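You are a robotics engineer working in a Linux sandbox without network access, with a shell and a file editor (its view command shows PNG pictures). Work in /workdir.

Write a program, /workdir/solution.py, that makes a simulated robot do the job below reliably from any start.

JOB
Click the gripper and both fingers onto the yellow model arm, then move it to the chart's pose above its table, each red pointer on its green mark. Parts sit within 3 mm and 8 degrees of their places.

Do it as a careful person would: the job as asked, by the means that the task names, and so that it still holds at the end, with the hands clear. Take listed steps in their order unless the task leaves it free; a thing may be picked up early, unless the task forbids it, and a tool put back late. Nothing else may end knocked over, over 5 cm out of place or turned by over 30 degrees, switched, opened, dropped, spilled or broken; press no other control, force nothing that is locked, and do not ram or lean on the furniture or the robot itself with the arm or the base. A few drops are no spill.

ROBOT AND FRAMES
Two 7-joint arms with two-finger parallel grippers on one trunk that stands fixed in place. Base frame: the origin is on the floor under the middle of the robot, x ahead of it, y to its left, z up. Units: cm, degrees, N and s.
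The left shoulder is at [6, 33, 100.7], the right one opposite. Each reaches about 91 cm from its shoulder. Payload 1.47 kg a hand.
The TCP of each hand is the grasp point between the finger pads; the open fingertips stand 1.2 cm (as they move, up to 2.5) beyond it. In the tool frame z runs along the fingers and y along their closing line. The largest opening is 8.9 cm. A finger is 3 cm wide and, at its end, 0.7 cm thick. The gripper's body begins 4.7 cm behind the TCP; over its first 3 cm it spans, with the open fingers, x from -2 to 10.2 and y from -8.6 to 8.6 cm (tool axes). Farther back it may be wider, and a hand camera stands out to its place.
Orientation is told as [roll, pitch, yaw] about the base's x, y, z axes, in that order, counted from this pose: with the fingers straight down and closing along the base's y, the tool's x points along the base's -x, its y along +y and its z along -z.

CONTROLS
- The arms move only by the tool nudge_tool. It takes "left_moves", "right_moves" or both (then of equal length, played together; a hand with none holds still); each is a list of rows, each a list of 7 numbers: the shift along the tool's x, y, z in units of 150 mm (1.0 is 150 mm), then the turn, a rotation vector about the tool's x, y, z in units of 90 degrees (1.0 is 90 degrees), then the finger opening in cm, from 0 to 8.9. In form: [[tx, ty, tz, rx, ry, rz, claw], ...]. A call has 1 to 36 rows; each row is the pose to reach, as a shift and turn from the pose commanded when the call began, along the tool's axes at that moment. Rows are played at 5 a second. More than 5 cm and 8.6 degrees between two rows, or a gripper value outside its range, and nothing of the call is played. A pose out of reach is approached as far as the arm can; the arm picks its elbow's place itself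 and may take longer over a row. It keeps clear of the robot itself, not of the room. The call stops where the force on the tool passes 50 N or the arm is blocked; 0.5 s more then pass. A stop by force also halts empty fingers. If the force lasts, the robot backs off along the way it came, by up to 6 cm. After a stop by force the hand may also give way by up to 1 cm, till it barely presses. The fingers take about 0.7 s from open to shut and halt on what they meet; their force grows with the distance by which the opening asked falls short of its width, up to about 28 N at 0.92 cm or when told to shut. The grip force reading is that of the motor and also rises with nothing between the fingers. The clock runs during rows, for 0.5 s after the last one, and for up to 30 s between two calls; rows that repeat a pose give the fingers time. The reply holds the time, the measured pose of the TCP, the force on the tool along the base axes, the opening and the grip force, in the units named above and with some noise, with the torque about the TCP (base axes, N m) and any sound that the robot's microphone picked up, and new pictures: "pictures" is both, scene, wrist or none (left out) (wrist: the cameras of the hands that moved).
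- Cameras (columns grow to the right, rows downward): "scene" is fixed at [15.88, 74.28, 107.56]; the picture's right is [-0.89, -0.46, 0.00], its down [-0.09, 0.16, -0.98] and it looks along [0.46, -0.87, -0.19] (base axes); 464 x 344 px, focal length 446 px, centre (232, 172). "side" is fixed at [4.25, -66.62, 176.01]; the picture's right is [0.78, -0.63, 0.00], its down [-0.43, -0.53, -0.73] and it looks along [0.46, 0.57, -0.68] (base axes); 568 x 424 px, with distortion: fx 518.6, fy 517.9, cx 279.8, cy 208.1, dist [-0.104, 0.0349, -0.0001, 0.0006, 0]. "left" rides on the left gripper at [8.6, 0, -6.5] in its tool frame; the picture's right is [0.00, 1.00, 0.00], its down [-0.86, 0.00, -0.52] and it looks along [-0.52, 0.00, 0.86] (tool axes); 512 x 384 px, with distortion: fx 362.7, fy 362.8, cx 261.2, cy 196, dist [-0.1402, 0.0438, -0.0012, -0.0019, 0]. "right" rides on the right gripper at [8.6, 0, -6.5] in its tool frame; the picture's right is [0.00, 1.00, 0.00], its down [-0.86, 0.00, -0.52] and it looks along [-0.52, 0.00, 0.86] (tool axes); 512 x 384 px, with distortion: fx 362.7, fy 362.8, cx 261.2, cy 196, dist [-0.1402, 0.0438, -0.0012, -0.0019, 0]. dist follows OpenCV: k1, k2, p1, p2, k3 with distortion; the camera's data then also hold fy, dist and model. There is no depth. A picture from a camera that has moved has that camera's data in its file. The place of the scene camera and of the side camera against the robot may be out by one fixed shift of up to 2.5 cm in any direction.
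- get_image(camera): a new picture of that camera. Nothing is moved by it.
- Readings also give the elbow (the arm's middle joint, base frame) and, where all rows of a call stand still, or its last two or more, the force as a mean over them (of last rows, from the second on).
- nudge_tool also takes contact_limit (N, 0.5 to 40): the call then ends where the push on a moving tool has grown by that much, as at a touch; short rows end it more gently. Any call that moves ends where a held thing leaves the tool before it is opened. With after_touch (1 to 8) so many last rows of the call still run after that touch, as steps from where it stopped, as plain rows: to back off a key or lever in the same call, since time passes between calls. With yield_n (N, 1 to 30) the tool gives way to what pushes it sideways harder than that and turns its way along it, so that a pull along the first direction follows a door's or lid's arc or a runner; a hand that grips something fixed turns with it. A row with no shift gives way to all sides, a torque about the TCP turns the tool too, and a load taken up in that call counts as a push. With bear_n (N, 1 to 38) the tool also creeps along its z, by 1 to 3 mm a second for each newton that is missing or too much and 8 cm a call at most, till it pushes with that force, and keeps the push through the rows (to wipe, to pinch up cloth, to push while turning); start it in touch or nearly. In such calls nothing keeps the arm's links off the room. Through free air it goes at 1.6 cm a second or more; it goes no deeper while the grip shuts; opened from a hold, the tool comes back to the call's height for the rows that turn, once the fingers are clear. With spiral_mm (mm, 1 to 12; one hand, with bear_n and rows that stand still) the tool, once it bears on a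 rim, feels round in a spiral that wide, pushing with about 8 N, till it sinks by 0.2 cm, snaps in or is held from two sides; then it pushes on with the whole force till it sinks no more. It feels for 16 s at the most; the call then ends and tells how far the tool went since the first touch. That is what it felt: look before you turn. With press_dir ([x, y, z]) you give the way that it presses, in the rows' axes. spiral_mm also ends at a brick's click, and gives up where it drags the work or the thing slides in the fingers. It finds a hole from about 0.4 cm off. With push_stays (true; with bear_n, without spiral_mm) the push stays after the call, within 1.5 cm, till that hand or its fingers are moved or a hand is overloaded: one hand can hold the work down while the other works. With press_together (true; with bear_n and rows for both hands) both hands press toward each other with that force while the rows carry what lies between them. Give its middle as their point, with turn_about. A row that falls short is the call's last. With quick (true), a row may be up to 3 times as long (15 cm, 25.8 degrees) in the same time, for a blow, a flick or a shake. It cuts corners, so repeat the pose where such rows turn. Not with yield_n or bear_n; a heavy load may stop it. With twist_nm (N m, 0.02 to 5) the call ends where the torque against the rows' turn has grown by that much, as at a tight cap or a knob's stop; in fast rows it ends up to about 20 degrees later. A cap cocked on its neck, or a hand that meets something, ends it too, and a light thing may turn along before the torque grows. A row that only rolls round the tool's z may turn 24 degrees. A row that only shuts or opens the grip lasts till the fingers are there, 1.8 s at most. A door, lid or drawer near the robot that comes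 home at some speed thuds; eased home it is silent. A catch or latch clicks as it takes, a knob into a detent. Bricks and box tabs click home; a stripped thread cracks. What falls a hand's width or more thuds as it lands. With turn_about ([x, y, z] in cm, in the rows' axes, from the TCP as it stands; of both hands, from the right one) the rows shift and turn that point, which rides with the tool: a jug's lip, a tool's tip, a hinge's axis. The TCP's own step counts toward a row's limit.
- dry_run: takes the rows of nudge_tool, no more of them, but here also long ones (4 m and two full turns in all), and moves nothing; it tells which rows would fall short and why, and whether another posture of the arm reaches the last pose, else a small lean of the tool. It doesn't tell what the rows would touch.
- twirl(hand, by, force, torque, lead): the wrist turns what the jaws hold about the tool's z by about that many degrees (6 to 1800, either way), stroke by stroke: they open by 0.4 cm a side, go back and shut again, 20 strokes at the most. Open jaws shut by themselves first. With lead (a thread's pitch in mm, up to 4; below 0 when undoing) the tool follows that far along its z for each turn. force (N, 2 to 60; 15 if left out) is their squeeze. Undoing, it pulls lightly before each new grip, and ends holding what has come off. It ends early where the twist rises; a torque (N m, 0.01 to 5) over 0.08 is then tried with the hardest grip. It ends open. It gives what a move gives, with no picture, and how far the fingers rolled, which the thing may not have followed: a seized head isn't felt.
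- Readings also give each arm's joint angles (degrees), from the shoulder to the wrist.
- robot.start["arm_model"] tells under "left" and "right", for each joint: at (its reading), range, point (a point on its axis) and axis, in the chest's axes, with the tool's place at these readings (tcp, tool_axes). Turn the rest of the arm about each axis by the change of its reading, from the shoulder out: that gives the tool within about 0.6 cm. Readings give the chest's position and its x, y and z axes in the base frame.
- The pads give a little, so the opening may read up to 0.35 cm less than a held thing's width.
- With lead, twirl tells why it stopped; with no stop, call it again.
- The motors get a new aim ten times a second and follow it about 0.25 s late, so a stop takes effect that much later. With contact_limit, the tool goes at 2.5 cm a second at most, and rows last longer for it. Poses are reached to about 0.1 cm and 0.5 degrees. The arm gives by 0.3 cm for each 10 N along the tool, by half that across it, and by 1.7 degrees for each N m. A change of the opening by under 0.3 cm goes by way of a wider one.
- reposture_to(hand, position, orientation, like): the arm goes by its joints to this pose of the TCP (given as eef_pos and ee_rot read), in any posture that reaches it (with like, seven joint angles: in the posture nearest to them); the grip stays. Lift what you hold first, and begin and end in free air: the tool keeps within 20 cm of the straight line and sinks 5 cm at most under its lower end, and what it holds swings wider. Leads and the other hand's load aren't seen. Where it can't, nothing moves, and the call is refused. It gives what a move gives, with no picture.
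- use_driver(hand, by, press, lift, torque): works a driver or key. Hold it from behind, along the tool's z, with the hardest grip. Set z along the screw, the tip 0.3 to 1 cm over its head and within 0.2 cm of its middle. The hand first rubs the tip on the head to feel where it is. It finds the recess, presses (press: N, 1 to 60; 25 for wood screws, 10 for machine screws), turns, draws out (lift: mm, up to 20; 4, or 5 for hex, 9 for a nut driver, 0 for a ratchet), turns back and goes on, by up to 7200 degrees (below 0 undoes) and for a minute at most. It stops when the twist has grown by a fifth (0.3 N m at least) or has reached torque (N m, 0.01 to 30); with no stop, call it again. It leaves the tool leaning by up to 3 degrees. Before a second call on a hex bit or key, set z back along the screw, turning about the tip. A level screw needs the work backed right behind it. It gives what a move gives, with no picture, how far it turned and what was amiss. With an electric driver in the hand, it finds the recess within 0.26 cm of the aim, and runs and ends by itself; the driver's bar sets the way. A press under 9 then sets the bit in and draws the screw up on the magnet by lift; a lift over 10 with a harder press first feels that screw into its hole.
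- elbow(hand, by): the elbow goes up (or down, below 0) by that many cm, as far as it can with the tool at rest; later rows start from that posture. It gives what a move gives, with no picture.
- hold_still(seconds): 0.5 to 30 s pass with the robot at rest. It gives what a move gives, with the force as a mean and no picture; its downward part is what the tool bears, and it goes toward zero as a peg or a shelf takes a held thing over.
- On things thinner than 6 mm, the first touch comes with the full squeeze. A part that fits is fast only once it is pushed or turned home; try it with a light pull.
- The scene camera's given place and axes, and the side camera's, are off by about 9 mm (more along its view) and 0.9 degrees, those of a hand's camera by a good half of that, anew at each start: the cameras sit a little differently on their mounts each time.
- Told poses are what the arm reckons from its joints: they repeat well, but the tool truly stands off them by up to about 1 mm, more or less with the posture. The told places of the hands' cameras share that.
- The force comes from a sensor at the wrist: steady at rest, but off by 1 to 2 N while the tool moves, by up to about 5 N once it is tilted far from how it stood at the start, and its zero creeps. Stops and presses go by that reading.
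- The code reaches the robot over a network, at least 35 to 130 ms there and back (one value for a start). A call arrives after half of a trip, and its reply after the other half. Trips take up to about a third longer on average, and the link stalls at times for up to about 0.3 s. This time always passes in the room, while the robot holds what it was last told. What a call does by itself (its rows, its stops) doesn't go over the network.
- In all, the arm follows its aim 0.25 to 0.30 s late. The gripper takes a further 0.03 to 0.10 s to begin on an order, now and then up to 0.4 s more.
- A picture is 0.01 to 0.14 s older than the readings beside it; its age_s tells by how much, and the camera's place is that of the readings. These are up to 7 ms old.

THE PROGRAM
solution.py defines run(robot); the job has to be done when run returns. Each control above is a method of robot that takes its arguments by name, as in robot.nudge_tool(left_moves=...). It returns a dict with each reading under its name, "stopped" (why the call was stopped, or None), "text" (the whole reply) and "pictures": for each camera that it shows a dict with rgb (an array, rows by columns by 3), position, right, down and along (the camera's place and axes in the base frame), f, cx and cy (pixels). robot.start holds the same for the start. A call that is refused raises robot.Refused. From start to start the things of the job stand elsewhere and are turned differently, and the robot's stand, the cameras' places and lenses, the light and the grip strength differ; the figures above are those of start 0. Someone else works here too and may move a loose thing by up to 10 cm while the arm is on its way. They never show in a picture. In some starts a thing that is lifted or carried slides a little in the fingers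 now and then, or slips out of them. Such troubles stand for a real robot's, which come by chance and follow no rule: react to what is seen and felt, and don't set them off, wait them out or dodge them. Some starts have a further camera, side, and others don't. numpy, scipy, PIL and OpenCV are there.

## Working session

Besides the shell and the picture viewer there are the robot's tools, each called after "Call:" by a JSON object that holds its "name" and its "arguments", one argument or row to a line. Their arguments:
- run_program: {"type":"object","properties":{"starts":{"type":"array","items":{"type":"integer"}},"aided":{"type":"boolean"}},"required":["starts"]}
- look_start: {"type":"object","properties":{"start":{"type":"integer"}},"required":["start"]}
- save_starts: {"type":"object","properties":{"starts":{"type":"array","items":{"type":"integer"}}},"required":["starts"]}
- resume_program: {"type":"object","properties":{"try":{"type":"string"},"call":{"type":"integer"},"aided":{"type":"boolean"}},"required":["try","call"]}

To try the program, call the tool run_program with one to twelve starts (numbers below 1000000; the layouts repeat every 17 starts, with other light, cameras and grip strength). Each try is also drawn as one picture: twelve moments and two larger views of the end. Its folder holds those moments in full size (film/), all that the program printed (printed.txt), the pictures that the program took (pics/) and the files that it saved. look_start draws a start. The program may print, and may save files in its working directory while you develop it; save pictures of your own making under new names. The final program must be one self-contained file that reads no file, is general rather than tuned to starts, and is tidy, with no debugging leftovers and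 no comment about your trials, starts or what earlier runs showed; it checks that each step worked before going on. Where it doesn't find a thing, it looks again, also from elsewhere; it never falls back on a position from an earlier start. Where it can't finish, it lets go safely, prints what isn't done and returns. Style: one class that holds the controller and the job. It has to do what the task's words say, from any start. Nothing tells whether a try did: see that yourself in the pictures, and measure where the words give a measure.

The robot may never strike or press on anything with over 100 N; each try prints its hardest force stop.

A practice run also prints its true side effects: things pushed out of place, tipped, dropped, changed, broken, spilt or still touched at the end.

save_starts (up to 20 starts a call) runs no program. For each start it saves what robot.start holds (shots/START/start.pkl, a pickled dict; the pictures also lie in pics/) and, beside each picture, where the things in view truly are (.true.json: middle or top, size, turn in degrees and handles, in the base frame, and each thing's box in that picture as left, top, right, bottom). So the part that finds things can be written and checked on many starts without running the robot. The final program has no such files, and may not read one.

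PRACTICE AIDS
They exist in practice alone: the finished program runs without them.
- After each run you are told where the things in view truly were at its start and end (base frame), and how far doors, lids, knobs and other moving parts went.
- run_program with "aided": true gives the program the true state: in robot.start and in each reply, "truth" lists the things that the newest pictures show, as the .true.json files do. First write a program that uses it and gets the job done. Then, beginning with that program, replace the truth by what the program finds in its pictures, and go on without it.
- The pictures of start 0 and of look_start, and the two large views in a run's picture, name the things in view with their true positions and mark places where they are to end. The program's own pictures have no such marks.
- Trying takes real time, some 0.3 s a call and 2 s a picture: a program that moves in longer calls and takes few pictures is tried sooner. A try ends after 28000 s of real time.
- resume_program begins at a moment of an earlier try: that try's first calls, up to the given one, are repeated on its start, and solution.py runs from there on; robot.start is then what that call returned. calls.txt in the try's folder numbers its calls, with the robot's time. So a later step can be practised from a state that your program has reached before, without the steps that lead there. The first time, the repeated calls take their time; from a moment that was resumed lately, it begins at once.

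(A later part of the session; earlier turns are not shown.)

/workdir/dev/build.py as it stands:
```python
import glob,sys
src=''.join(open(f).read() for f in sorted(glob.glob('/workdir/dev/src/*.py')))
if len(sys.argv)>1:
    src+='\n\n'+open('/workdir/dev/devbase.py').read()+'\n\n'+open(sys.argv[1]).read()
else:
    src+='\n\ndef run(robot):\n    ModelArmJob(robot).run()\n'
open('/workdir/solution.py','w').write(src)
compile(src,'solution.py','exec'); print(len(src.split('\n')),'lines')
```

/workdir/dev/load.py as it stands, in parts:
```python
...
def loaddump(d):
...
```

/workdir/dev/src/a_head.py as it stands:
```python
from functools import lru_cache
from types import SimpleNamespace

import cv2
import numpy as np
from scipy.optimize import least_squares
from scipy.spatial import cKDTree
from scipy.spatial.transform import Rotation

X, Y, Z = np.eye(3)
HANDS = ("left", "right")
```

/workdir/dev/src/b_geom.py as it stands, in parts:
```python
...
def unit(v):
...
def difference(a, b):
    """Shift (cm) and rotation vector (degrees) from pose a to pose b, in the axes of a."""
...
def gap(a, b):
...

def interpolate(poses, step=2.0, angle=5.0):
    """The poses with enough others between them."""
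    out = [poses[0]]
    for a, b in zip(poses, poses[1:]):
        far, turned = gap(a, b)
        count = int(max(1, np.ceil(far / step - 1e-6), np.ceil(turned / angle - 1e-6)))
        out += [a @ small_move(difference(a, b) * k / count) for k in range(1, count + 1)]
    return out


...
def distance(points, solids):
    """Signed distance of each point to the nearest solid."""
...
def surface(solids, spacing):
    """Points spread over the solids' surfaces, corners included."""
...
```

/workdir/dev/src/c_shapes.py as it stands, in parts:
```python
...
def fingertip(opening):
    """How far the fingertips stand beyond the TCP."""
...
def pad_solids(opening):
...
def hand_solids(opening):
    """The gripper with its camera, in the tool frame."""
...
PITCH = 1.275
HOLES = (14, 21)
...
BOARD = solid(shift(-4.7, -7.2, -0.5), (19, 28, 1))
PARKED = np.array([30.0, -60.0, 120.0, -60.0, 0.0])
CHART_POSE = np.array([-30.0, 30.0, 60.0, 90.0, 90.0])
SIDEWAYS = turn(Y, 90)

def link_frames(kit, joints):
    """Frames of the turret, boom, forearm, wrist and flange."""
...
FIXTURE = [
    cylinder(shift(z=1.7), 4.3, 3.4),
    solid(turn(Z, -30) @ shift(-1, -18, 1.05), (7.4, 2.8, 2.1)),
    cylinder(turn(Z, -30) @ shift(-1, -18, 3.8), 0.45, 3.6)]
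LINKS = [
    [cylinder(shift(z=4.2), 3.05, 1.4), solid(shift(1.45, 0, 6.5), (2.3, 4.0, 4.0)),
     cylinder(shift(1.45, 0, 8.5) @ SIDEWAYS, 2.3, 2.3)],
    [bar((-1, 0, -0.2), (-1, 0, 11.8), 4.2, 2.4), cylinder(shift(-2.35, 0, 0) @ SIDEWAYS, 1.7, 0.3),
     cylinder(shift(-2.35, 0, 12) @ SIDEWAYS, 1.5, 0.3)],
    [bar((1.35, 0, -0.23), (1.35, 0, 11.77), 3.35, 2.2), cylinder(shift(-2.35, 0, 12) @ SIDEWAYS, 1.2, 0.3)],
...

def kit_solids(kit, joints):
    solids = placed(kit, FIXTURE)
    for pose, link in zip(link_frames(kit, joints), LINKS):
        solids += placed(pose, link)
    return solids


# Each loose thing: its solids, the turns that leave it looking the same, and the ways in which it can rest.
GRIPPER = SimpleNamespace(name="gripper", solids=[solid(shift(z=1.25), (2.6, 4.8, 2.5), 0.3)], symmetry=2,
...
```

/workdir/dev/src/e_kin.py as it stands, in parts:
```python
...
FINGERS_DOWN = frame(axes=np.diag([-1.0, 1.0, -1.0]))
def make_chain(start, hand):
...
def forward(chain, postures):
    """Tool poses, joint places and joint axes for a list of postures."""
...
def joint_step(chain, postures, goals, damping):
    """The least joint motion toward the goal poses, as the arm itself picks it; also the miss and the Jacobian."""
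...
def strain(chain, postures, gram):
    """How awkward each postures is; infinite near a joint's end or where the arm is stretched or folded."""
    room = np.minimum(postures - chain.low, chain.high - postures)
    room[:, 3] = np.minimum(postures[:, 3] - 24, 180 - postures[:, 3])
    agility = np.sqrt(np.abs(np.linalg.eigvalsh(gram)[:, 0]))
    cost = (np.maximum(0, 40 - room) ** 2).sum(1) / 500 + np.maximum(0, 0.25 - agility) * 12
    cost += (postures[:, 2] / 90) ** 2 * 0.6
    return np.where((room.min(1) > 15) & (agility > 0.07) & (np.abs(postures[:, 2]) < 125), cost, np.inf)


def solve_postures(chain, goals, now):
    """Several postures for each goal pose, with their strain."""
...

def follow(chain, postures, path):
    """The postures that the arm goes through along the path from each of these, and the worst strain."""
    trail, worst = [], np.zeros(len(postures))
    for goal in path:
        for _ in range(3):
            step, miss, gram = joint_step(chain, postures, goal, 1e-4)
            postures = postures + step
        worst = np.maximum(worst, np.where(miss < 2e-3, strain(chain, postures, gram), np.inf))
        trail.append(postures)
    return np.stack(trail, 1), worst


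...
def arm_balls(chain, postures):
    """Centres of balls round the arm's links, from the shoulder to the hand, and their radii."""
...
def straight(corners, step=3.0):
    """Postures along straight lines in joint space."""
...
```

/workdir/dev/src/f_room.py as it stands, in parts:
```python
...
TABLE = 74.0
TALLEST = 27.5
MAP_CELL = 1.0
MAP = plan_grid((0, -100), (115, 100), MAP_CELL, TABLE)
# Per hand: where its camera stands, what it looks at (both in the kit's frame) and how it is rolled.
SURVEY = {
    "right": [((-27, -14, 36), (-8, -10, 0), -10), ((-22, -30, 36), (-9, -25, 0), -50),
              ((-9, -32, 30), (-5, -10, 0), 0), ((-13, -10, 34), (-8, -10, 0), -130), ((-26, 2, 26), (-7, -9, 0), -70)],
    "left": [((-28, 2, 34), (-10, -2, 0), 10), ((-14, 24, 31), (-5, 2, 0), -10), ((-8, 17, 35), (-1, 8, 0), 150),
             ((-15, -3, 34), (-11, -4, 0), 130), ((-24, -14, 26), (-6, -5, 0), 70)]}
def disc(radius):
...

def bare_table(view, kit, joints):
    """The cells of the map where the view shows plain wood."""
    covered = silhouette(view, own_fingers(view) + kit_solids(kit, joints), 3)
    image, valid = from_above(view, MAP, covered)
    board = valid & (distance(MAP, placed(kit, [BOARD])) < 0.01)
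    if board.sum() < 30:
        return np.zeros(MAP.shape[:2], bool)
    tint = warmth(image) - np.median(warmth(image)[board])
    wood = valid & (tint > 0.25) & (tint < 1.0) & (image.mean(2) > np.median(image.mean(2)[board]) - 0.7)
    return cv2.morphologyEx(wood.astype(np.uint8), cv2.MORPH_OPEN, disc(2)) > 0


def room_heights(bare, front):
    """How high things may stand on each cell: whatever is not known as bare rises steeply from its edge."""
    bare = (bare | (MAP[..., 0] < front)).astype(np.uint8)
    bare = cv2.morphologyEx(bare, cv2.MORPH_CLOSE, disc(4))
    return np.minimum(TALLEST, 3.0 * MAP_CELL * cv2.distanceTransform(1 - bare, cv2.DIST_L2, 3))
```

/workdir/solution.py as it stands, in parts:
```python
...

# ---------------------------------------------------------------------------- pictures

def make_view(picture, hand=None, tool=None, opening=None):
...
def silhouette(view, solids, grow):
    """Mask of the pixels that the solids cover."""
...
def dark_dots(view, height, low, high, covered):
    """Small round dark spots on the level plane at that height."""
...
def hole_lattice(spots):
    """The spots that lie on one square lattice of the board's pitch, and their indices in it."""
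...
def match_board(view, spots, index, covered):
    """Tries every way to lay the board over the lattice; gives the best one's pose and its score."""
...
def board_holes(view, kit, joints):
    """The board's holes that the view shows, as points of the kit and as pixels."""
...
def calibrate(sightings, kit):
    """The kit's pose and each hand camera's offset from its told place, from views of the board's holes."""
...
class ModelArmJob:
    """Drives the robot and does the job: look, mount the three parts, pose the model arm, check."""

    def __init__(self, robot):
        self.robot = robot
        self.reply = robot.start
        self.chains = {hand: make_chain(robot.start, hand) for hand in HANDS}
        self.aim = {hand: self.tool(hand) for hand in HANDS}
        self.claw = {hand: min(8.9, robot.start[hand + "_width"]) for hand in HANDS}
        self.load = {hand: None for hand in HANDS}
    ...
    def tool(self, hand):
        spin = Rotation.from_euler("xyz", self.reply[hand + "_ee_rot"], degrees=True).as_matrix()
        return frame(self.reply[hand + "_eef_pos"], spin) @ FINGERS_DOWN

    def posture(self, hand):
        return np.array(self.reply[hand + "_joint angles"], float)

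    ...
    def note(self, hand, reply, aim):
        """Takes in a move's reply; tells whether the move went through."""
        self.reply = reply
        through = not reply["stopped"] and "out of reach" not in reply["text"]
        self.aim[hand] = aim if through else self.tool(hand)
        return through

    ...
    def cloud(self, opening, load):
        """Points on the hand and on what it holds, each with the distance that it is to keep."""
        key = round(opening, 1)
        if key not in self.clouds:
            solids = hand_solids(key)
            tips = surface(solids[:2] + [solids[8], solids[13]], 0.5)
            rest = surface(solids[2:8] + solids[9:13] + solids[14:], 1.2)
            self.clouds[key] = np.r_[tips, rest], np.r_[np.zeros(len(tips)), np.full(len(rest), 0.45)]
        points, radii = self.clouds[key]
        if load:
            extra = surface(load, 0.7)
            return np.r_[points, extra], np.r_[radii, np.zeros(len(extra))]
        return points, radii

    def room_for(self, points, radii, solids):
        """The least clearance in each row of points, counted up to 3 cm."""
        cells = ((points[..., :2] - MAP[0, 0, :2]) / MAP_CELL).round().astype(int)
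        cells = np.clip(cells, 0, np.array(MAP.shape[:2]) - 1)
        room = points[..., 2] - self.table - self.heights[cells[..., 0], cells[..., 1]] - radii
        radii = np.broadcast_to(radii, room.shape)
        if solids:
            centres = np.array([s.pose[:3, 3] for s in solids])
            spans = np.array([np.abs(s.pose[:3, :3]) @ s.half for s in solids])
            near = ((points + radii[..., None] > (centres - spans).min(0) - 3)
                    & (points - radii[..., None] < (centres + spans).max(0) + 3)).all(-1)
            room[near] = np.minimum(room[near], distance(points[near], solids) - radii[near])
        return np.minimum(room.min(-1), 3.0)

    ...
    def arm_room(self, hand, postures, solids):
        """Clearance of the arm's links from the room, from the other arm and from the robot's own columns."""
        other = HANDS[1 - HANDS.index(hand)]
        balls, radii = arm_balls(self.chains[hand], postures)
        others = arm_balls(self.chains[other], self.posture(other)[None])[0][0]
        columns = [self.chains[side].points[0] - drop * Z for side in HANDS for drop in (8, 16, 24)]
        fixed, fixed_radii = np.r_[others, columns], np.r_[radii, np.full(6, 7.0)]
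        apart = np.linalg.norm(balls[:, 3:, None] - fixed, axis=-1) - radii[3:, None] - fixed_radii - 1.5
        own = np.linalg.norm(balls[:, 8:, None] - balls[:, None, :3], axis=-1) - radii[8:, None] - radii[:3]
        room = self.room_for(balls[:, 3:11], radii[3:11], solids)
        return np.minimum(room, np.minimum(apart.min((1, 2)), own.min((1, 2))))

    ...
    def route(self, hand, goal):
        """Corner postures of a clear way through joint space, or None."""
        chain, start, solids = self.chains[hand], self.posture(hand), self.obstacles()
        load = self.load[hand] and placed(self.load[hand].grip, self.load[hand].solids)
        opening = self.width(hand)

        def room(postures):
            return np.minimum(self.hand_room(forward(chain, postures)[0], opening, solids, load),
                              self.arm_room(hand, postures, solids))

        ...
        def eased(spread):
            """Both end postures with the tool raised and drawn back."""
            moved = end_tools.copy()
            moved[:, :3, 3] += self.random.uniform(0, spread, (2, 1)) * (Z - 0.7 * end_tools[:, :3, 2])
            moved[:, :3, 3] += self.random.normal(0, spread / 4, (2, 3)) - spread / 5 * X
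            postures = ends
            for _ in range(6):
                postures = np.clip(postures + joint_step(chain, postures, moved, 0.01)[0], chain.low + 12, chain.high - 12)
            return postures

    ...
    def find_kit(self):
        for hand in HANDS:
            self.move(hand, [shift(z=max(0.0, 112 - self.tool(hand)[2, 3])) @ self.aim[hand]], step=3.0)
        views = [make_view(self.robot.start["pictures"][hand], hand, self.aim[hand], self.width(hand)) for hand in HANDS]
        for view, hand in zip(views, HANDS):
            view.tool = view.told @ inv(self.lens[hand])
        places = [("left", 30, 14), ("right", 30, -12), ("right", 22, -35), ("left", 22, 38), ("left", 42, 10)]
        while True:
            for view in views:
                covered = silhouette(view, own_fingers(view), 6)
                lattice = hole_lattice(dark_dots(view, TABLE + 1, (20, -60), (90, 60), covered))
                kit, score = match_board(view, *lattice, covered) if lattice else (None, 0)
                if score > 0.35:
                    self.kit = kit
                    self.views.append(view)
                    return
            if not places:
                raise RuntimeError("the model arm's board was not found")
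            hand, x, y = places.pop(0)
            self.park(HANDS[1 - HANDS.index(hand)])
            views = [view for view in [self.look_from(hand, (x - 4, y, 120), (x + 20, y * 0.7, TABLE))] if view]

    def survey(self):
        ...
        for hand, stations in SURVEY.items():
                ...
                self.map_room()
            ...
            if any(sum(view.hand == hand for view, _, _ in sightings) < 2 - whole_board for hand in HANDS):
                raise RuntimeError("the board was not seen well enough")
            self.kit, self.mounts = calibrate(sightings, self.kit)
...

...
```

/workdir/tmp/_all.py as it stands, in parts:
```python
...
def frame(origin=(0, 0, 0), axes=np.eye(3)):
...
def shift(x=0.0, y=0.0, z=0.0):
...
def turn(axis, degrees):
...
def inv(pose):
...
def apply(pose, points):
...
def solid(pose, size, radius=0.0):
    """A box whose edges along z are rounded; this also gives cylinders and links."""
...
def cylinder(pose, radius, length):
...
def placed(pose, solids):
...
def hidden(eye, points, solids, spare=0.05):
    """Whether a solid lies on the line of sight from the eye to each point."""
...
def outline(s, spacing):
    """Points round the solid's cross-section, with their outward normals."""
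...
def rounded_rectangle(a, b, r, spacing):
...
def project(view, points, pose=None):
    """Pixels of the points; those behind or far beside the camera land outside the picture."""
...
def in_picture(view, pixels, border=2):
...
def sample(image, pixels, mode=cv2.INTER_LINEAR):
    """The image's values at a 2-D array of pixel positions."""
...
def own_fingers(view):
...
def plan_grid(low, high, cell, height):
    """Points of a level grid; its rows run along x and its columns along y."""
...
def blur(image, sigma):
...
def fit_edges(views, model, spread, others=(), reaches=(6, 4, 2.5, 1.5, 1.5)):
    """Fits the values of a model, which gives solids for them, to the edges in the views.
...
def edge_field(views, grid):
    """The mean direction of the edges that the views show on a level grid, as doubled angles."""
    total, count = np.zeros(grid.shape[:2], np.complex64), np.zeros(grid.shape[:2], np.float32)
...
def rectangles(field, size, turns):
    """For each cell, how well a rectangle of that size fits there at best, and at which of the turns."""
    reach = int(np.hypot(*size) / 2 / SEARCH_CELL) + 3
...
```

View /workdir/tmp/a.png

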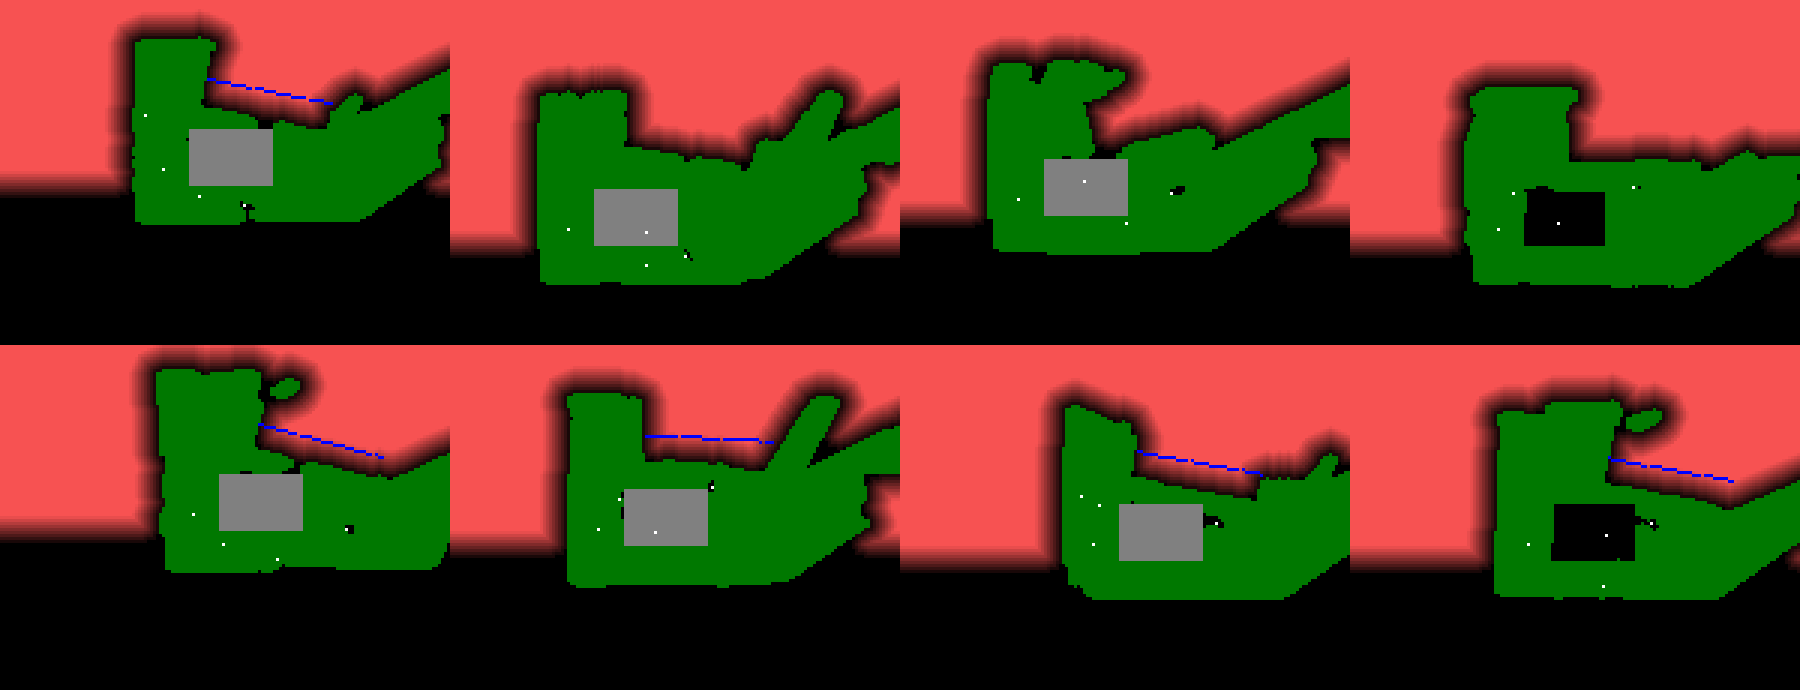

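```bash
cd /workdir/dev; grep -n "^3 " ../runs/013_start6/printed.txt | head -4; head -5 ../runs/013_start6/printed.txt | cut -c1-400
python3 - <<'E'
p='src/c_shapes.py'; s=open(p).read()
s=s[:s.index("# Each loose thing")]+'''# Each loose thing: its solids, the marks on them, how often it looks the same in a turn about its z, and the ways
# in which it can rest, from the handiest on. A part's origin is the point that comes to lie on its seat.
FINGER_SEATS = [shift(0, side * 1.3, 2.5) for side in (-1, 1)]
GRIPPER = SimpleNamespace(
    name="gripper", solids=[solid(shift(z=1.25), (2.6, 4.8, 2.5), 0.3)],
    marks=[cylinder(seat, 0.34, 0.02) for seat in FINGER_SEATS],
    symmetry=2, rests=[np.eye(4), turn(Y, 90), turn(X, 90), turn(Y, 180)])
FINGER = SimpleNamespace(
    name="finger", solids=[solid(shift(z=1.42), (1.2, 1.2, 2.84)), cylinder(shift(z=-0.4), 0.3, 0.8)],
    marks=[solid(shift(z=2.99), (0.82, 0.82, 0.02))],
    symmetry=4, rests=[np.eye(4), turn(X, 90), turn(X, 180)])
STAND = SimpleNamespace(
    name="parts block", solids=[solid(shift(z=0.9), (4.8, 9.0, 1.8))], marks=[], symmetry=2, rests=[np.eye(4)])
PARTS = [(GRIPPER, np.eye(4))] + [(FINGER, seat) for seat in FINGER_SEATS]


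def drawn(kind, pose):
    return placed(pose, kind.solids + kind.marks)


def middle(kind, pose):
    return apply(pose, kind.solids[0].pose[:3, 3])


def lowest(solids):
    return min(s.pose[2, 3] - np.abs(s.pose[2, :3]) @ s.half for s in solids)


def resting(kind, rest):
    """The thing's pose when it rests that way with its body over the origin."""
    return shift(*-middle(kind, rest)[:2], -lowest(drawn(kind, rest))) @ rest


def grasps(kind, floors):
    """Ways to grip the thing with the pads above the floors, which are planes (normal, height) in its frame."""
    half, centre = kind.solids[0].half, middle(kind, np.eye(4))
    side, depth = (v.ravel() for v in np.meshgrid(np.arange(-1.5, 1.51, 0.1), np.arange(-1.2, 1.51, 0.1)))
    found = []
    for closing in (X, -X, Y, -Y) + (Z, -Z) * (kind is GRIPPER):
        width = 2 * abs(closing @ half)
        face = (np.indices((9, 9, 9)).reshape(3, -1).T - 4) / 4.5 * half
        face = face[abs(face @ closing) < 1e-6]
        for tilt in range(0, 360, 15):
            approach = turn(closing, tilt)[:3, :3] @ np.roll(abs(closing), 1)
            across = np.cross(closing, approach)
            tips = centre + side[:, None] * across + depth[:, None] * approach
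            allowed = depth + abs(approach) @ half < 3.9
            for normal, height in floors:
                dip = 1.5 * abs(normal @ across) + (width / 2 + 0.7) * abs(normal @ closing) + 4 * max(0, normal @ approach)
                allowed &= tips @ normal - dip >= height
            bearing = (np.clip(0.5 + (1.5 - abs(face @ across - side[:, None])) / 0.3, 0, 1)
                       * np.clip(0.5 + (depth[:, None] - face @ approach) / 0.3, 0, 1)).mean(1)
            area = np.where(allowed, bearing * 8 * half.prod() / width, 0)
            best = np.argmax(area - 0.15 * abs(side) - 0.1 * depth)
            if area[best] > 1.3:
                pose = frame(tips[best] - fingertip(width) * approach, np.column_stack([across, closing, approach]))
                found.append(SimpleNamespace(pose=pose, width=width, cost=max(0.0, 2.6 - area[best])))
    return found
'''
s=s.replace("PARKED = np.array([30.0, -60.0, 120.0, -60.0, 0.0])\nCHART_POSE = np.array([-30.0, 30.0, 60.0, 90.0, 90.0])\n","PARKED = np.array([30.0, -60.0, 120.0, -60.0, 0.0])\nDETENT = 30.0\n")
s=s.replace('''def kit_solids(kit, joints):''','''# Each joint's dial: the link that bears its red pointer, the dial's middle and axis, and the way from there to
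# the pointer. The joint's angle grows as the green mark's angle about that axis shrinks.
DIALS = [(0, (0, 0, 3.42), Z, (0, -3.7, 0)), (1, (-2.52, 0, 0), X, (0, 0, 1.25)), (1, (-2.52, 0, 12), -X, (0, 0, -1.1)),
         (3, (-2.52, 0, 0), X, (0, 0, 0.88)), (3, (-1, 0, 2.9), -Z, (-1.72, 0, 0))]


def kit_solids(kit, joints):''')
open(p,'w').write(s)

p='src/f_room.py'; s=open(p).read()
s=s[:s.index("def room_heights")]+'''def room_heights(bare, front, left):
    """How high things may stand on each cell.

    Whatever is not known as bare rises from its edge more steeply than the leaning chart does, and upright at its sides.
    """
    bare = cv2.morphologyEx((bare | (MAP[..., 0] < front)).astype(np.uint8), cv2.MORPH_CLOSE, disc(4))
    heights = np.minimum(TALLEST, 2.2 * MAP_CELL * cv2.distanceTransform(1 - bare, cv2.DIST_L2, 3))
    walls = cv2.dilate(heights * (MAP[..., 1] < left), np.ones((1, 19), np.uint8)) * (1 - bare)
    return np.maximum(heights, walls)
'''
open(p,'w').write(s)
E
cat > src/g_find.py <<'E'


# ---------------------------------------------------------------------------- finding loose things

SEARCH_CELL = 0.14


def edge_field(views, grid):
    """The mean direction of the edges that the views show on a level grid, as doubled angles."""
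    total, count = np.zeros(grid.shape[:2], np.complex64), np.zeros(grid.shape[:2], np.float32)
    size = grid.shape[1::-1]
    coarse = cv2.resize(grid, (size[0] // 6, size[1] // 6))
    for view in views:
        pixels = cv2.resize(project(view, coarse).astype(np.float32), size)
        valid = in_picture(view, pixels, 3) & (sample(view.covered, pixels, cv2.INTER_NEAREST) == 0)
        image = blur(sample(view.log, pixels), 0.6)
        along_x, along_y = (cv2.Sobel(image, cv2.CV_32F, *order, scale=0.25) for order in ((0, 1), (1, 0)))
        doubled = (along_x ** 2 - along_y ** 2).sum(2) + 2j * (along_x * along_y).sum(2)
        total += valid * doubled / (abs(doubled) + 0.03)
        count += valid
    return total / (count + 0.7)


def rectangles(field, size, turns):
    """For each cell, how well a rectangle of that size fits there at best, and at which of the turns."""
    reach = int(np.hypot(*size) / 2 / SEARCH_CELL) + 3
    rim, normals = rounded_rectangle(size[0] / 2, size[1] / 2, 0.0, 0.05)
    weights = normals[:, :2] ** 2 / (normals[:, :2] ** 2).sum(0) @ [0.5, -0.5]
    scores = []
    for yaw in turns:
        kernel = np.zeros((2 * reach + 1,) * 2, np.float32)
        np.add.at(kernel, tuple((apply(turn(Z, yaw), rim)[:, :2] / SEARCH_CELL).round().astype(int).T + reach), weights)
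        scores.append(cv2.filter2D((field * np.complex64(np.exp(-2j * np.radians(yaw)))).real, -1, kernel))
    return np.max(scores, 0), np.asarray(turns)[np.argmax(scores, 0)]


def guesses(views, kind, rest, low, high, level):
    """Likely poses of a thing that rests that way on a level between two corners, each with its merit."""
    pose = resting(kind, rest)
    size = 2 * np.abs(pose[:3, :3]) @ kind.solids[0].half
    grid = plan_grid(low - size.max(), high + size.max(), SEARCH_CELL, level + middle(kind, pose)[2] + size[2] / 2)
    turns = np.arange(0, 90 if abs(size[0] - size[1]) < 0.2 else 180, 15 if size[:2].max() < 3 else 6)
    score, yaw = rectangles(edge_field(views, grid), size[:2], turns)
    peaks = (score == cv2.dilate(score, np.ones((13, 13), np.uint8))) & (score > 0.2)
    peaks &= ((grid[..., :2] >= low) & (grid[..., :2] <= high)).all(2)
    return [(merit, shift(x, y, level) @ turn(Z, angle) @ pose)
            for merit, (x, y, _), angle in zip(score[peaks], grid[peaks], yaw[peaks])]


def mean_share(shares):
    seen = shares[np.isfinite(shares)]
    return seen.mean() if len(seen) else np.nan


def refine(views, kind, pose, others, spread=(0.4, 0.4, 0.07, 10), reaches=(3, 2, 1.5)):
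    """Slides and turns a resting thing till it fits the views; gives its pose and the share of its edges found."""
    centre = shift(*middle(kind, pose))

    def moved(v):
        return centre @ shift(*v[:3]) @ turn(Z, v[3]) @ inv(centre) @ pose

    values, shares = fit_edges(views, lambda v: drawn(kind, moved(v)), spread, others, reaches)
    return moved(values), mean_share(shares)


def colours_at(views, points, others):
    """The log colour at each point in each view; not a number where the view doesn't show it."""
    colours = np.full((len(views), len(points), 3), np.nan)
    for view, row in zip(views, colours):
        pixels = project(view, points)
        seen = in_picture(view, pixels) & ~hidden(view.pose[:3, 3], points, others + own_fingers(view), 0.12)
        row[seen] = sample(view.log, pixels[None])[0][seen]
    return colours


def stands_out(views, kind, pose, others):
    """Whether the thing has the colour of its kind, compared with the ground round it."""
    inside = apply(pose @ kind.solids[0].pose, (np.indices((3, 3, 3)).reshape(3, -1).T - 1) * kind.solids[0].half * 0.6)
    ground = middle(kind, pose) + outline(cylinder(np.eye(4), kind.solids[0].half.max() + 2.5, 1), 1.0)[0]
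    ground[:, 2] = lowest(drawn(kind, pose))
    own, near = (colours_at(views, points, solids).reshape(-1, 3)
                 for points, solids in ((inside, others), (ground, others + placed(pose, kind.solids))))
    if min(np.isfinite(own).sum(), np.isfinite(near).sum()) < 30:
        return False
    own, near = np.nanmedian(own, axis=0), np.nanmedian(near, axis=0)
    return (own.mean() < near.mean() - 0.35) == (kind is GRIPPER)


def openings_seen(views, pose, others):
    """How clearly the views show the gripper's two holes and its socket where that pose puts them."""
    solids, total = others + placed(pose, GRIPPER.solids), 0.0
    for seat, (across, along) in [(seat, (0.7, 0.7)) for seat in FINGER_SEATS] + [(np.eye(4), (0.9, 1.3))]:
        spots = np.array([[1, 0, 0], [-1, 0, 0], [0, 1, 0], [0, -1, 0]]) * [across, along, 0]
        shade = colours_at(views, apply(pose @ seat, np.r_[0.2 * spots, spots]), solids).mean(2)
        shade = shade[np.isfinite(shade).all(1)]
        dips = np.abs(np.median(shade[:, 4:], axis=1) - np.median(shade[:, :4], axis=1))
        total += np.clip(dips - 0.1, -0.1, 0.2).sum() / (len(dips) + 1)
    return total


def settle(views, kind, pose, others):
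    """Of the poses that fill the same box as this one, the one that the views bear out best, with its share."""
    centre = shift(*middle(kind, pose))
    yaws = range(0, 90, 30) if kind is FINGER and abs(pose[2, 2]) > 0.5 else (0,)
    turned = [centre @ turn(Z, yaw) @ inv(centre) @ pose for yaw in yaws]
    if kind is FINGER and abs(pose[2, 2]) < 0.5:
        turned.append(centre @ turn(Z, 180) @ inv(centre) @ pose)
    pose, share = max((refine(views, kind, option, others) for option in turned), key=lambda fit: np.nan_to_num(fit[1]))
    if kind is GRIPPER:
        body = kind.solids[0].pose
        rolled = [pose @ body @ turn(Y, roll) @ inv(body) for roll in range(0, 360, 90)]
        pose, share = refine(views, kind, max(rolled, key=lambda option: openings_seen(views, option, others)), others)
    return pose, share


def green_marks(views, kit, joints, others):
    """For each joint, the turn that brings its pointer onto the green mark; not a number where none is seen."""
    angles, turns = np.arange(-180, 180, 2.0), []
    for link, centre, axis, pointer in DIALS:
        ring = centre + Rotation.from_rotvec(np.radians(angles)[:, None] * axis).apply(pointer)
        colours = colours_at(views, apply(link_frames(kit, joints)[link], ring), others)
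        green = colours[..., 1] - colours[..., ::2].max(2) > 0.18
        share = green.sum(0) / (np.isfinite(colours[..., 0]).sum(0) + 0.5)
        peak = angles[np.argmax(sum(np.roll(share, k) for k in range(-4, 5)))]
        offsets = (angles - peak + 180) % 360 - 180
        share = share * (abs(offsets) < 22)
        turns.append(peak + offsets @ share / share.sum() if share.sum() > 1.5 else np.nan)
    return np.array(turns)
E
cat > /workdir/tmp/v9.py <<'E'
import sys,time; sys.path.insert(0,'/workdir/dev')
from load import *
D=loaddump('/workdir/runs/012_start6')
for v in D.views: print(v.tag,green_marks([v],D.kit,PARKED,kit_solids(D.kit,PARKED))+PARKED)
for k in (GRIPPER,FINGER):
    t=time.time(); G=grasps(k,[(Z,0.5)]); print(len(G),time.time()-t)
    for g in G:
        if g.pose[0,1]>0.5 and g.pose[2,2]<0.3 and g.pose[1,2]>-0.01: print(g.pose[:3,2],apply(g.pose,[0,0,fingertip(g.width)]),'%.1f'%g.cost)
E
python3 /workdir/tmp/v9.py
```

```text
5:3 -55.0 [30.0, -59.9, 120.0, -55.2, -0.0] F [ 0.1  0.  -0.3] T [ 0.05 -0.23 -0.07] joint torque -0.07
6:3 -50.0 [30.0, -59.9, 120.0, -50.1, 0.0] F [-0.5 -0.1 -0.2] T [-0.07 -0.05  0.14] joint torque -0.09
7:3 -45.0 [30.0, -59.9, 120.0, -45.0, 0.0] F [ 0.3 -0.4  0.1] T [ 0.05 -0.19  0.  ] joint torque -0.05
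8:3 -40.0 [30.0, -59.9, 120.0, -40.0, 0.0] F [-0.7 -0.3  0. ] T [ 0.03 -0.24  0.18] joint torque -0.09
[('left', np.float64(1.6492827060479212), array([ 87.23,  63.6 , -34.43,  85.1 , 117.2 , -72.58, -42.96]), np.float64(1.0)), ('left', np.float64(1.702906250245889), array([113.13,  43.9 , -57.93, 117.39, -63.72,  64.18, -43.  ]), np.float64(-1.0))]
solution.py:1029: UserWarning: Gimbal lock detected. Setting third angle to zero since it is not possible to uniquely determine all angles.
  o=j.reach(opts,placed(j.kit,[BOARD])); h=o.hand
width 2.99 [ 0.1 -0.8 -0.2]
3 -55.0 [30.0, -59.9, 120.0, -55.2, -0.0] F [ 0.1  0.  -0.3] T [ 0.05 -0.23 -0.07] joint torque -0.07
 [-31.  32.  58.  nan  nan]
 [-30.  31.  nan  nan  nan]
 [-31.  27.  52.  99.  nan]
 [-30.  33.  nan  nan  nan]
 [-29.  31.  62.  nan  nan]
 [-30.  30.  58.  92.  nan]
 [nan nan nan nan 91.]
 [nan nan nan nan nan]
 [-30.  30.  58.  91.  nan]
 [-29.  27.  58.  nan  nan]
orbit [-31.  26.  55.  97.  95.]
orbit [nan nan nan nan 89.]
orbit [nan 24. 57. 92. 95.]
orbit [nan nan nan nan 90.]
orbit [nan nan nan nan 84.]
orbit [-31.  23.  55.  95.  nan]
orbit [-31.  29.  55.  95.  nan]
orbit [-32.  25.  nan 105.  nan]
orbit [nan 30. 54. 94. nan]
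orbit [-32.  nan  nan  nan  nan]
orbit [nan 27. 57. 92. nan]
60 0.05943655967712402
[0. 1. 0.] [0.   1.3  2.05] 0.0
[0.   0.97 0.26] [0.   0.77 3.01] 0.0
[ 0. -0. -1.] [ 0.   -0.3   0.55] 0.0
[ 0.    0.26 -0.97] [ 0.   -0.12  0.91] 0.0
[ 0.    0.5  -0.87] [0.   0.22 1.26] 0.0
[ 0.    0.71 -0.71] [0.   0.49 1.6 ] 0.0
[ 0.    0.87 -0.5 ] [0.   1.24 1.8 ] 0.0
[ 0.    0.97 -0.26] [0.   1.44 2.  ] 0.0
60 0.03936934471130371
[0. 1. 0.] [0.   0.7  2.02] 0.0
[0.   0.97 0.26] [0.   0.82 2.99] 0.6
[ 0. -0. -1.] [0.   0.   0.52] 0.0
[ 0.    0.26 -0.97] [0.   0.76 0.9 ] 0.0
[ 0.    0.5  -0.87] [0.   0.91 1.25] 0.1
[ 0.    0.71 -0.71] [0.   0.99 1.56] 0.2
[ 0.    0.87 -0.5 ] [0.   0.92 1.81] 0.1
[ 0.    0.97 -0.26] [0.   0.98 1.99] 0.0
```

```bash
cd /workdir/dev; cat > /workdir/tmp/v9.py <<'E'
import sys,time; sys.path.insert(0,'/workdir/dev')
import load
from load import *
D=loaddump('/workdir/runs/012_start6')
for x in (-2.3,-2.4,-2.45,-2.52,-2.6,-2.7):
    for k in (1,2,3): l,c,a,p=DIALS[k]; DIALS[k]=(l,(x,)+tuple(c[1:]),a,p)
    R=np.array([green_marks([v],D.kit,PARKED,kit_solids(D.kit,PARKED)[:4])+PARKED for v in D.views])
    print(x,np.nanmean(R,0),np.nanstd(R,0))
E
python3 /workdir/tmp/v9.py
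```

```text
-2.3 [-30.54  35.79  53.    56.89  90.83] [  0.93   7.     7.59 106.9    3.98]
-2.4 [-30.54  32.64  54.25  50.18  90.83] [  0.93   4.08   4.88 102.66   3.98]
-2.45 [-30.54  30.33  55.08  82.    90.83] [ 0.93  3.48  3.82 48.23  3.98]
-2.52 [-30.54  28.33  56.58  60.75  90.83] [ 0.93  2.91  2.47 79.23  3.98]
-2.6 [-30.54  25.6   57.85  58.83  90.83] [ 0.93  3.96  2.14 79.97  3.98]
-2.7 [-30.54  24.46  60.17  72.33  90.83] [ 0.93  3.73  3.67 48.46  3.98]
```

```bash
cd /workdir/dev; python3 - <<'E'
p='src/b_geom.py'; s=open(p).read()
s=s.replace('''def interpolate(poses''','''def roll_pitch_yaw(pose):
    yaw = np.degrees(np.arctan2(pose[1, 0], pose[0, 0]))
    rest = turn(Z, -yaw) @ pose
    return [np.degrees(np.arctan2(-rest[1, 2], rest[1, 1])), np.degrees(np.arctan2(-rest[2, 0], rest[0, 0])), yaw]


def interpolate(poses''')
open(p,'w').write(s)
E
cat > src/z_job.py <<'E'


class ModelArmJob:
    """Drives the robot and does the job: look, mount the three parts, pose the model arm, check."""

    def __init__(self, robot):
        self.robot = robot
        self.reply = robot.start
        self.chains = {hand: make_chain(robot.start, hand) for hand in HANDS}
        self.aim = {hand: self.tool(hand) for hand in HANDS}
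        self.claw = {hand: min(8.9, robot.start[hand + "_width"]) for hand in HANDS}
        self.lens = {hand: inv(self.tool(hand)) @ make_view(robot.start["pictures"][hand]).told for hand in HANDS}
        self.mounts = {hand: np.eye(4) for hand in HANDS}
        self.parking = {hand: parking_posture(self.chains[hand], self.posture(hand)) for hand in HANDS}
        self.random = np.random.default_rng(0)
        self.clouds = {}
        self.table = TABLE
        self.bare = np.zeros(MAP.shape[:2], bool)
        self.heights = room_heights(self.bare, 25.0, 0.0)
        self.kit = None
        self.joints = PARKED.copy()
        self.goal = np.full(5, np.nan)
        self.posed = False
        self.loose = []
        self.held = None
        self.seated = [False] * len(PARTS)

    # ------------------------------------------------------------------------ the job

    def run(self):
        try:
            self.take_stock(self.survey(self.find_kit()))
            self.read_goal()
            for _ in range(3):
                self.mount_parts()
                self.pose_arm(self.goal)
                self.posed = self.check()
                if self.posed:
                    break
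        except (RuntimeError, self.robot.Refused) as trouble:
            print("Stopped:", trouble)
        self.leave()
        missing = [f"the {kind.name} is not mounted" for (kind, _), there in zip(PARTS, self.seated) if not there]
        missing += ["the model arm is not confirmed in the chart's pose"] * (not self.posed)
        print("Not done: " + "; ".join(missing) if missing else "Done: parts mounted, all pointers on their marks.")

    def mount_parts(self):
        for _ in range(14):
            if all(self.seated):
                return
            if np.abs(self.joints - PARKED).max() > 12:
                self.pose_arm(PARKED)
            self.mount_next()
        if not all(self.seated):
            raise RuntimeError("a part could not be mounted")

    def leave(self):
        """Sets down whatever is held and takes both hands away."""
        try:
            if self.held:
                self.put_down()
            for hand in HANDS:
                self.park(hand)
        except (RuntimeError, self.robot.Refused) as trouble:
            print("The hands are not parked:", trouble)

    # ------------------------------------------------------------------------ readings and plain moves

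    def tool(self, hand):
        spin = Rotation.from_euler("xyz", self.reply[hand + "_ee_rot"], degrees=True).as_matrix()
        return frame(self.reply[hand + "_eef_pos"], spin) @ FINGERS_DOWN

    def posture(self, hand):
        return np.array(self.reply[hand + "_joint angles"], float)

    def width(self, hand):
        return self.reply[hand + "_width"]

    def heard(self, sound):
        return any(line.startswith("heard") and sound in line for line in self.reply["text"].splitlines())

    def note(self, hand, reply, aim):
        """Takes in a move's reply; tells whether the move went through."""
        self.reply = reply
        through = not reply["stopped"] and "out of reach" not in reply["text"]
        self.aim[hand] = aim if through else self.tool(hand)
        return through

    def move(self, hand, poses, step=2.0, angle=5.0, rest=0, **options):
        """Moves the tool through the poses on straight lines; tells whether it got there."""
        rows = interpolate([self.aim[hand], *poses], step, angle)[1:]
        rows += rows[-1:] * rest
        while rows:
            batch, rows = rows[:36], rows[36:]
            moves = [[*(difference(self.aim[hand], pose) / ([15] * 3 + [90] * 3)).tolist(), float(self.claw[hand])]
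                     for pose in batch]
            if not self.note(hand, self.robot.nudge_tool(**{hand + "_moves": moves}, **options), batch[-1]):
                return False
        return True

    def set_claw(self, hand, opening):
        if abs(opening - self.claw[hand]) > 0.01:
            self.claw[hand] = opening
            self.move(hand, [self.aim[hand]], rest=2)

    def grip(self, hand, width):
        """Shuts the fingers; tells whether they hold something that wide."""
        self.set_claw(hand, 0.0)
        return -0.35 < self.width(hand) - width < 0.3

    # ------------------------------------------------------------------------ keeping clear of things

    def part_pose(self, index, joints=None):
        return link_frames(self.kit, self.joints if joints is None else joints)[4] @ PARTS[index][1]

    def model_solids(self, joints=None):
        """The model arm with the parts that are on it."""
        solids = kit_solids(self.kit, self.joints if joints is None else joints)
        for index in np.flatnonzero(self.seated):
            solids += placed(self.part_pose(index, joints), PARTS[index][0].solids)
        return solids

    def obstacles(self, joints=None, without=None):
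        if self.kit is None:
            return []
        solids = self.model_solids(joints) + placed(self.kit @ shift(z=-GROUND_SPARE), [BOARD])
        for thing in self.loose:
            solids += placed(thing.pose, thing.kind.solids) if thing is not without else []
        return solids

    def cloud(self, opening, load):
        """Points on the hand and on what it holds, each with the distance that it is to keep."""
        key = round(opening, 1)
        if key not in self.clouds:
            solids = hand_solids(key)
            tips = surface(solids[:2] + [solids[8], solids[13]], 0.5)
            rest = surface(solids[2:8] + solids[9:13] + solids[14:], 1.2)
            self.clouds[key] = np.r_[tips, rest], np.r_[np.zeros(len(tips)), np.full(len(rest), 0.45)]
        points, radii = self.clouds[key]
        if load:
            extra = surface(load, 0.7)
            return np.r_[points, extra], np.r_[radii, np.zeros(len(extra))]
        return points, radii

    def room_for(self, points, radii, solids):
        """The least clearance in each row of points, counted up to 3 cm."""
        room = points[..., 2] - self.table + GROUND_SPARE - on_map(self.heights, points) - radii
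        radii = np.broadcast_to(radii, room.shape)
        lows, highs = (points - radii[..., None]).min(-2) - 3, (points + radii[..., None]).max(-2) + 3
        for s in solids:
            span = np.abs(s.pose[:3, :3]) @ s.half
            near = ((s.pose[:3, 3] + span > lows) & (s.pose[:3, 3] - span < highs)).all(-1)
            if near.any():
                room[near] = np.minimum(room[near], distance(points[near], [s]) - radii[near])
        return np.minimum(room.min(-1), 3.0)

    def hand_room(self, tools, opening, solids, load=None):
        points, radii = self.cloud(opening, load)
        return self.room_for(apply(np.asarray(tools), points), radii, solids)

    def arm_room(self, hand, postures, solids, other_posture):
        """Clearance of the arm's links from the room, from the other arm and from the robot's own columns."""
        balls, radii = arm_balls(self.chains[hand], postures)
        others = arm_balls(self.chains[OTHER[hand]], other_posture[None])[0][0]
        columns = [self.chains[side].points[0] - drop * Z for side in HANDS for drop in (8, 16, 24)]
        fixed, fixed_radii = np.r_[others, columns], np.r_[radii, np.full(6, 7.0)]
        apart = np.linalg.norm(balls[:, 3:, None] - fixed, axis=-1) - radii[3:, None] - fixed_radii - 1.5
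        own = np.linalg.norm(balls[:, 8:, None] - balls[:, None, :3], axis=-1) - radii[8:, None] - radii[:3]
        room = self.room_for(balls[:, 3:11], radii[3:11], solids)
        return np.minimum(room, np.minimum(apart.min((1, 2)), own.min((1, 2))))

    def choose(self, options, extra=None, enough=3):
        """The options (hand, path, cost) whose paths an arm can follow, the best first, each with its posture.

        extra gives an option's further cost, such as that of the steps after it.
        """
        options, solids, found = sorted(options, key=lambda option: option.cost), self.obstacles(), []
        for first in range(0, len(options), 16):
            batch = options[first:first + 16]
            if len(found) >= enough and batch[0].cost + 1.0 > min(option.total for option in found):
                break
            for hand in HANDS:
                mine, chain = [option for option in batch if option.hand == hand], self.chains[hand]
                if not mine:
                    continue
                solved = solve_postures(chain, np.array([option.path[0] for option in mine]), self.posture(hand))
                for option, postures, costs in zip(mine, *solved):
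                    postures = postures[np.isfinite(costs)]
                    if not len(postures):
                        continue
                    trails, costs = follow(chain, postures, interpolate(option.path, 4.0, 10.0))
                    room = self.arm_room(hand, trails.reshape(-1, 7), solids, self.parking[OTHER[hand]])
                    costs = costs + np.abs(postures - self.posture(hand)).max(1) / 200
                    costs[room.reshape(len(postures), -1).min(1) < 0.5] = np.inf
                    option.posture, option.total = postures[costs.argmin()], option.cost + costs.min()
                    if extra and np.isfinite(option.total):
                        option.total += extra(option)
                    if np.isfinite(option.total):
                        found.append(option)
        return sorted(found, key=lambda option: option.total)

    def route(self, hand, goal):
        """Corner postures of a clear way through joint space, or None."""
        chain, start, solids = self.chains[hand], self.posture(hand), self.obstacles()
        load = placed(self.held.grip, self.held.kind.solids) if self.held and self.held.hand == hand else None

        def room(postures):
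            return np.minimum(self.hand_room(forward(chain, postures)[0], self.width(hand), solids, load),
                              self.arm_room(hand, postures, solids, self.posture(OTHER[hand])))

        ends = np.array([start, goal])
        end_tools, end_room = forward(chain, ends)[0], room(ends)

        def clear(corners):
            for step in (12.0, 1.5):
                postures = straight(corners, step)
                places = forward(chain, postures)[0][:, :3, 3]
                from_ends = np.linalg.norm(places[:, None] - end_tools[:, :3, 3], axis=-1)
                if (room(postures) < np.minimum(2.0, (end_room - 0.1 + 0.12 * from_ends).min(1))).any():
                    return False
                if load and places[:, 0].min() < min(end_tools[:, 0, 3].min(), self.kit[0, 3] - 18) - 2:
                    return False
            return True

        def eased(spread):
            """Both end postures with the tool raised and drawn back."""
            moved = end_tools.copy()
            moved[:, :3, 3] += self.random.uniform(0, spread, (2, 1)) * (Z - 0.7 * end_tools[:, :3, 2])
            moved[:, :3, 3] += self.random.normal(0, spread / 4, (2, 3)) - spread / 5 * X
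            postures = ends
            for _ in range(6):
                postures = np.clip(postures + joint_step(chain, postures, moved, 0.01)[0], chain.low + 12, chain.high - 12)
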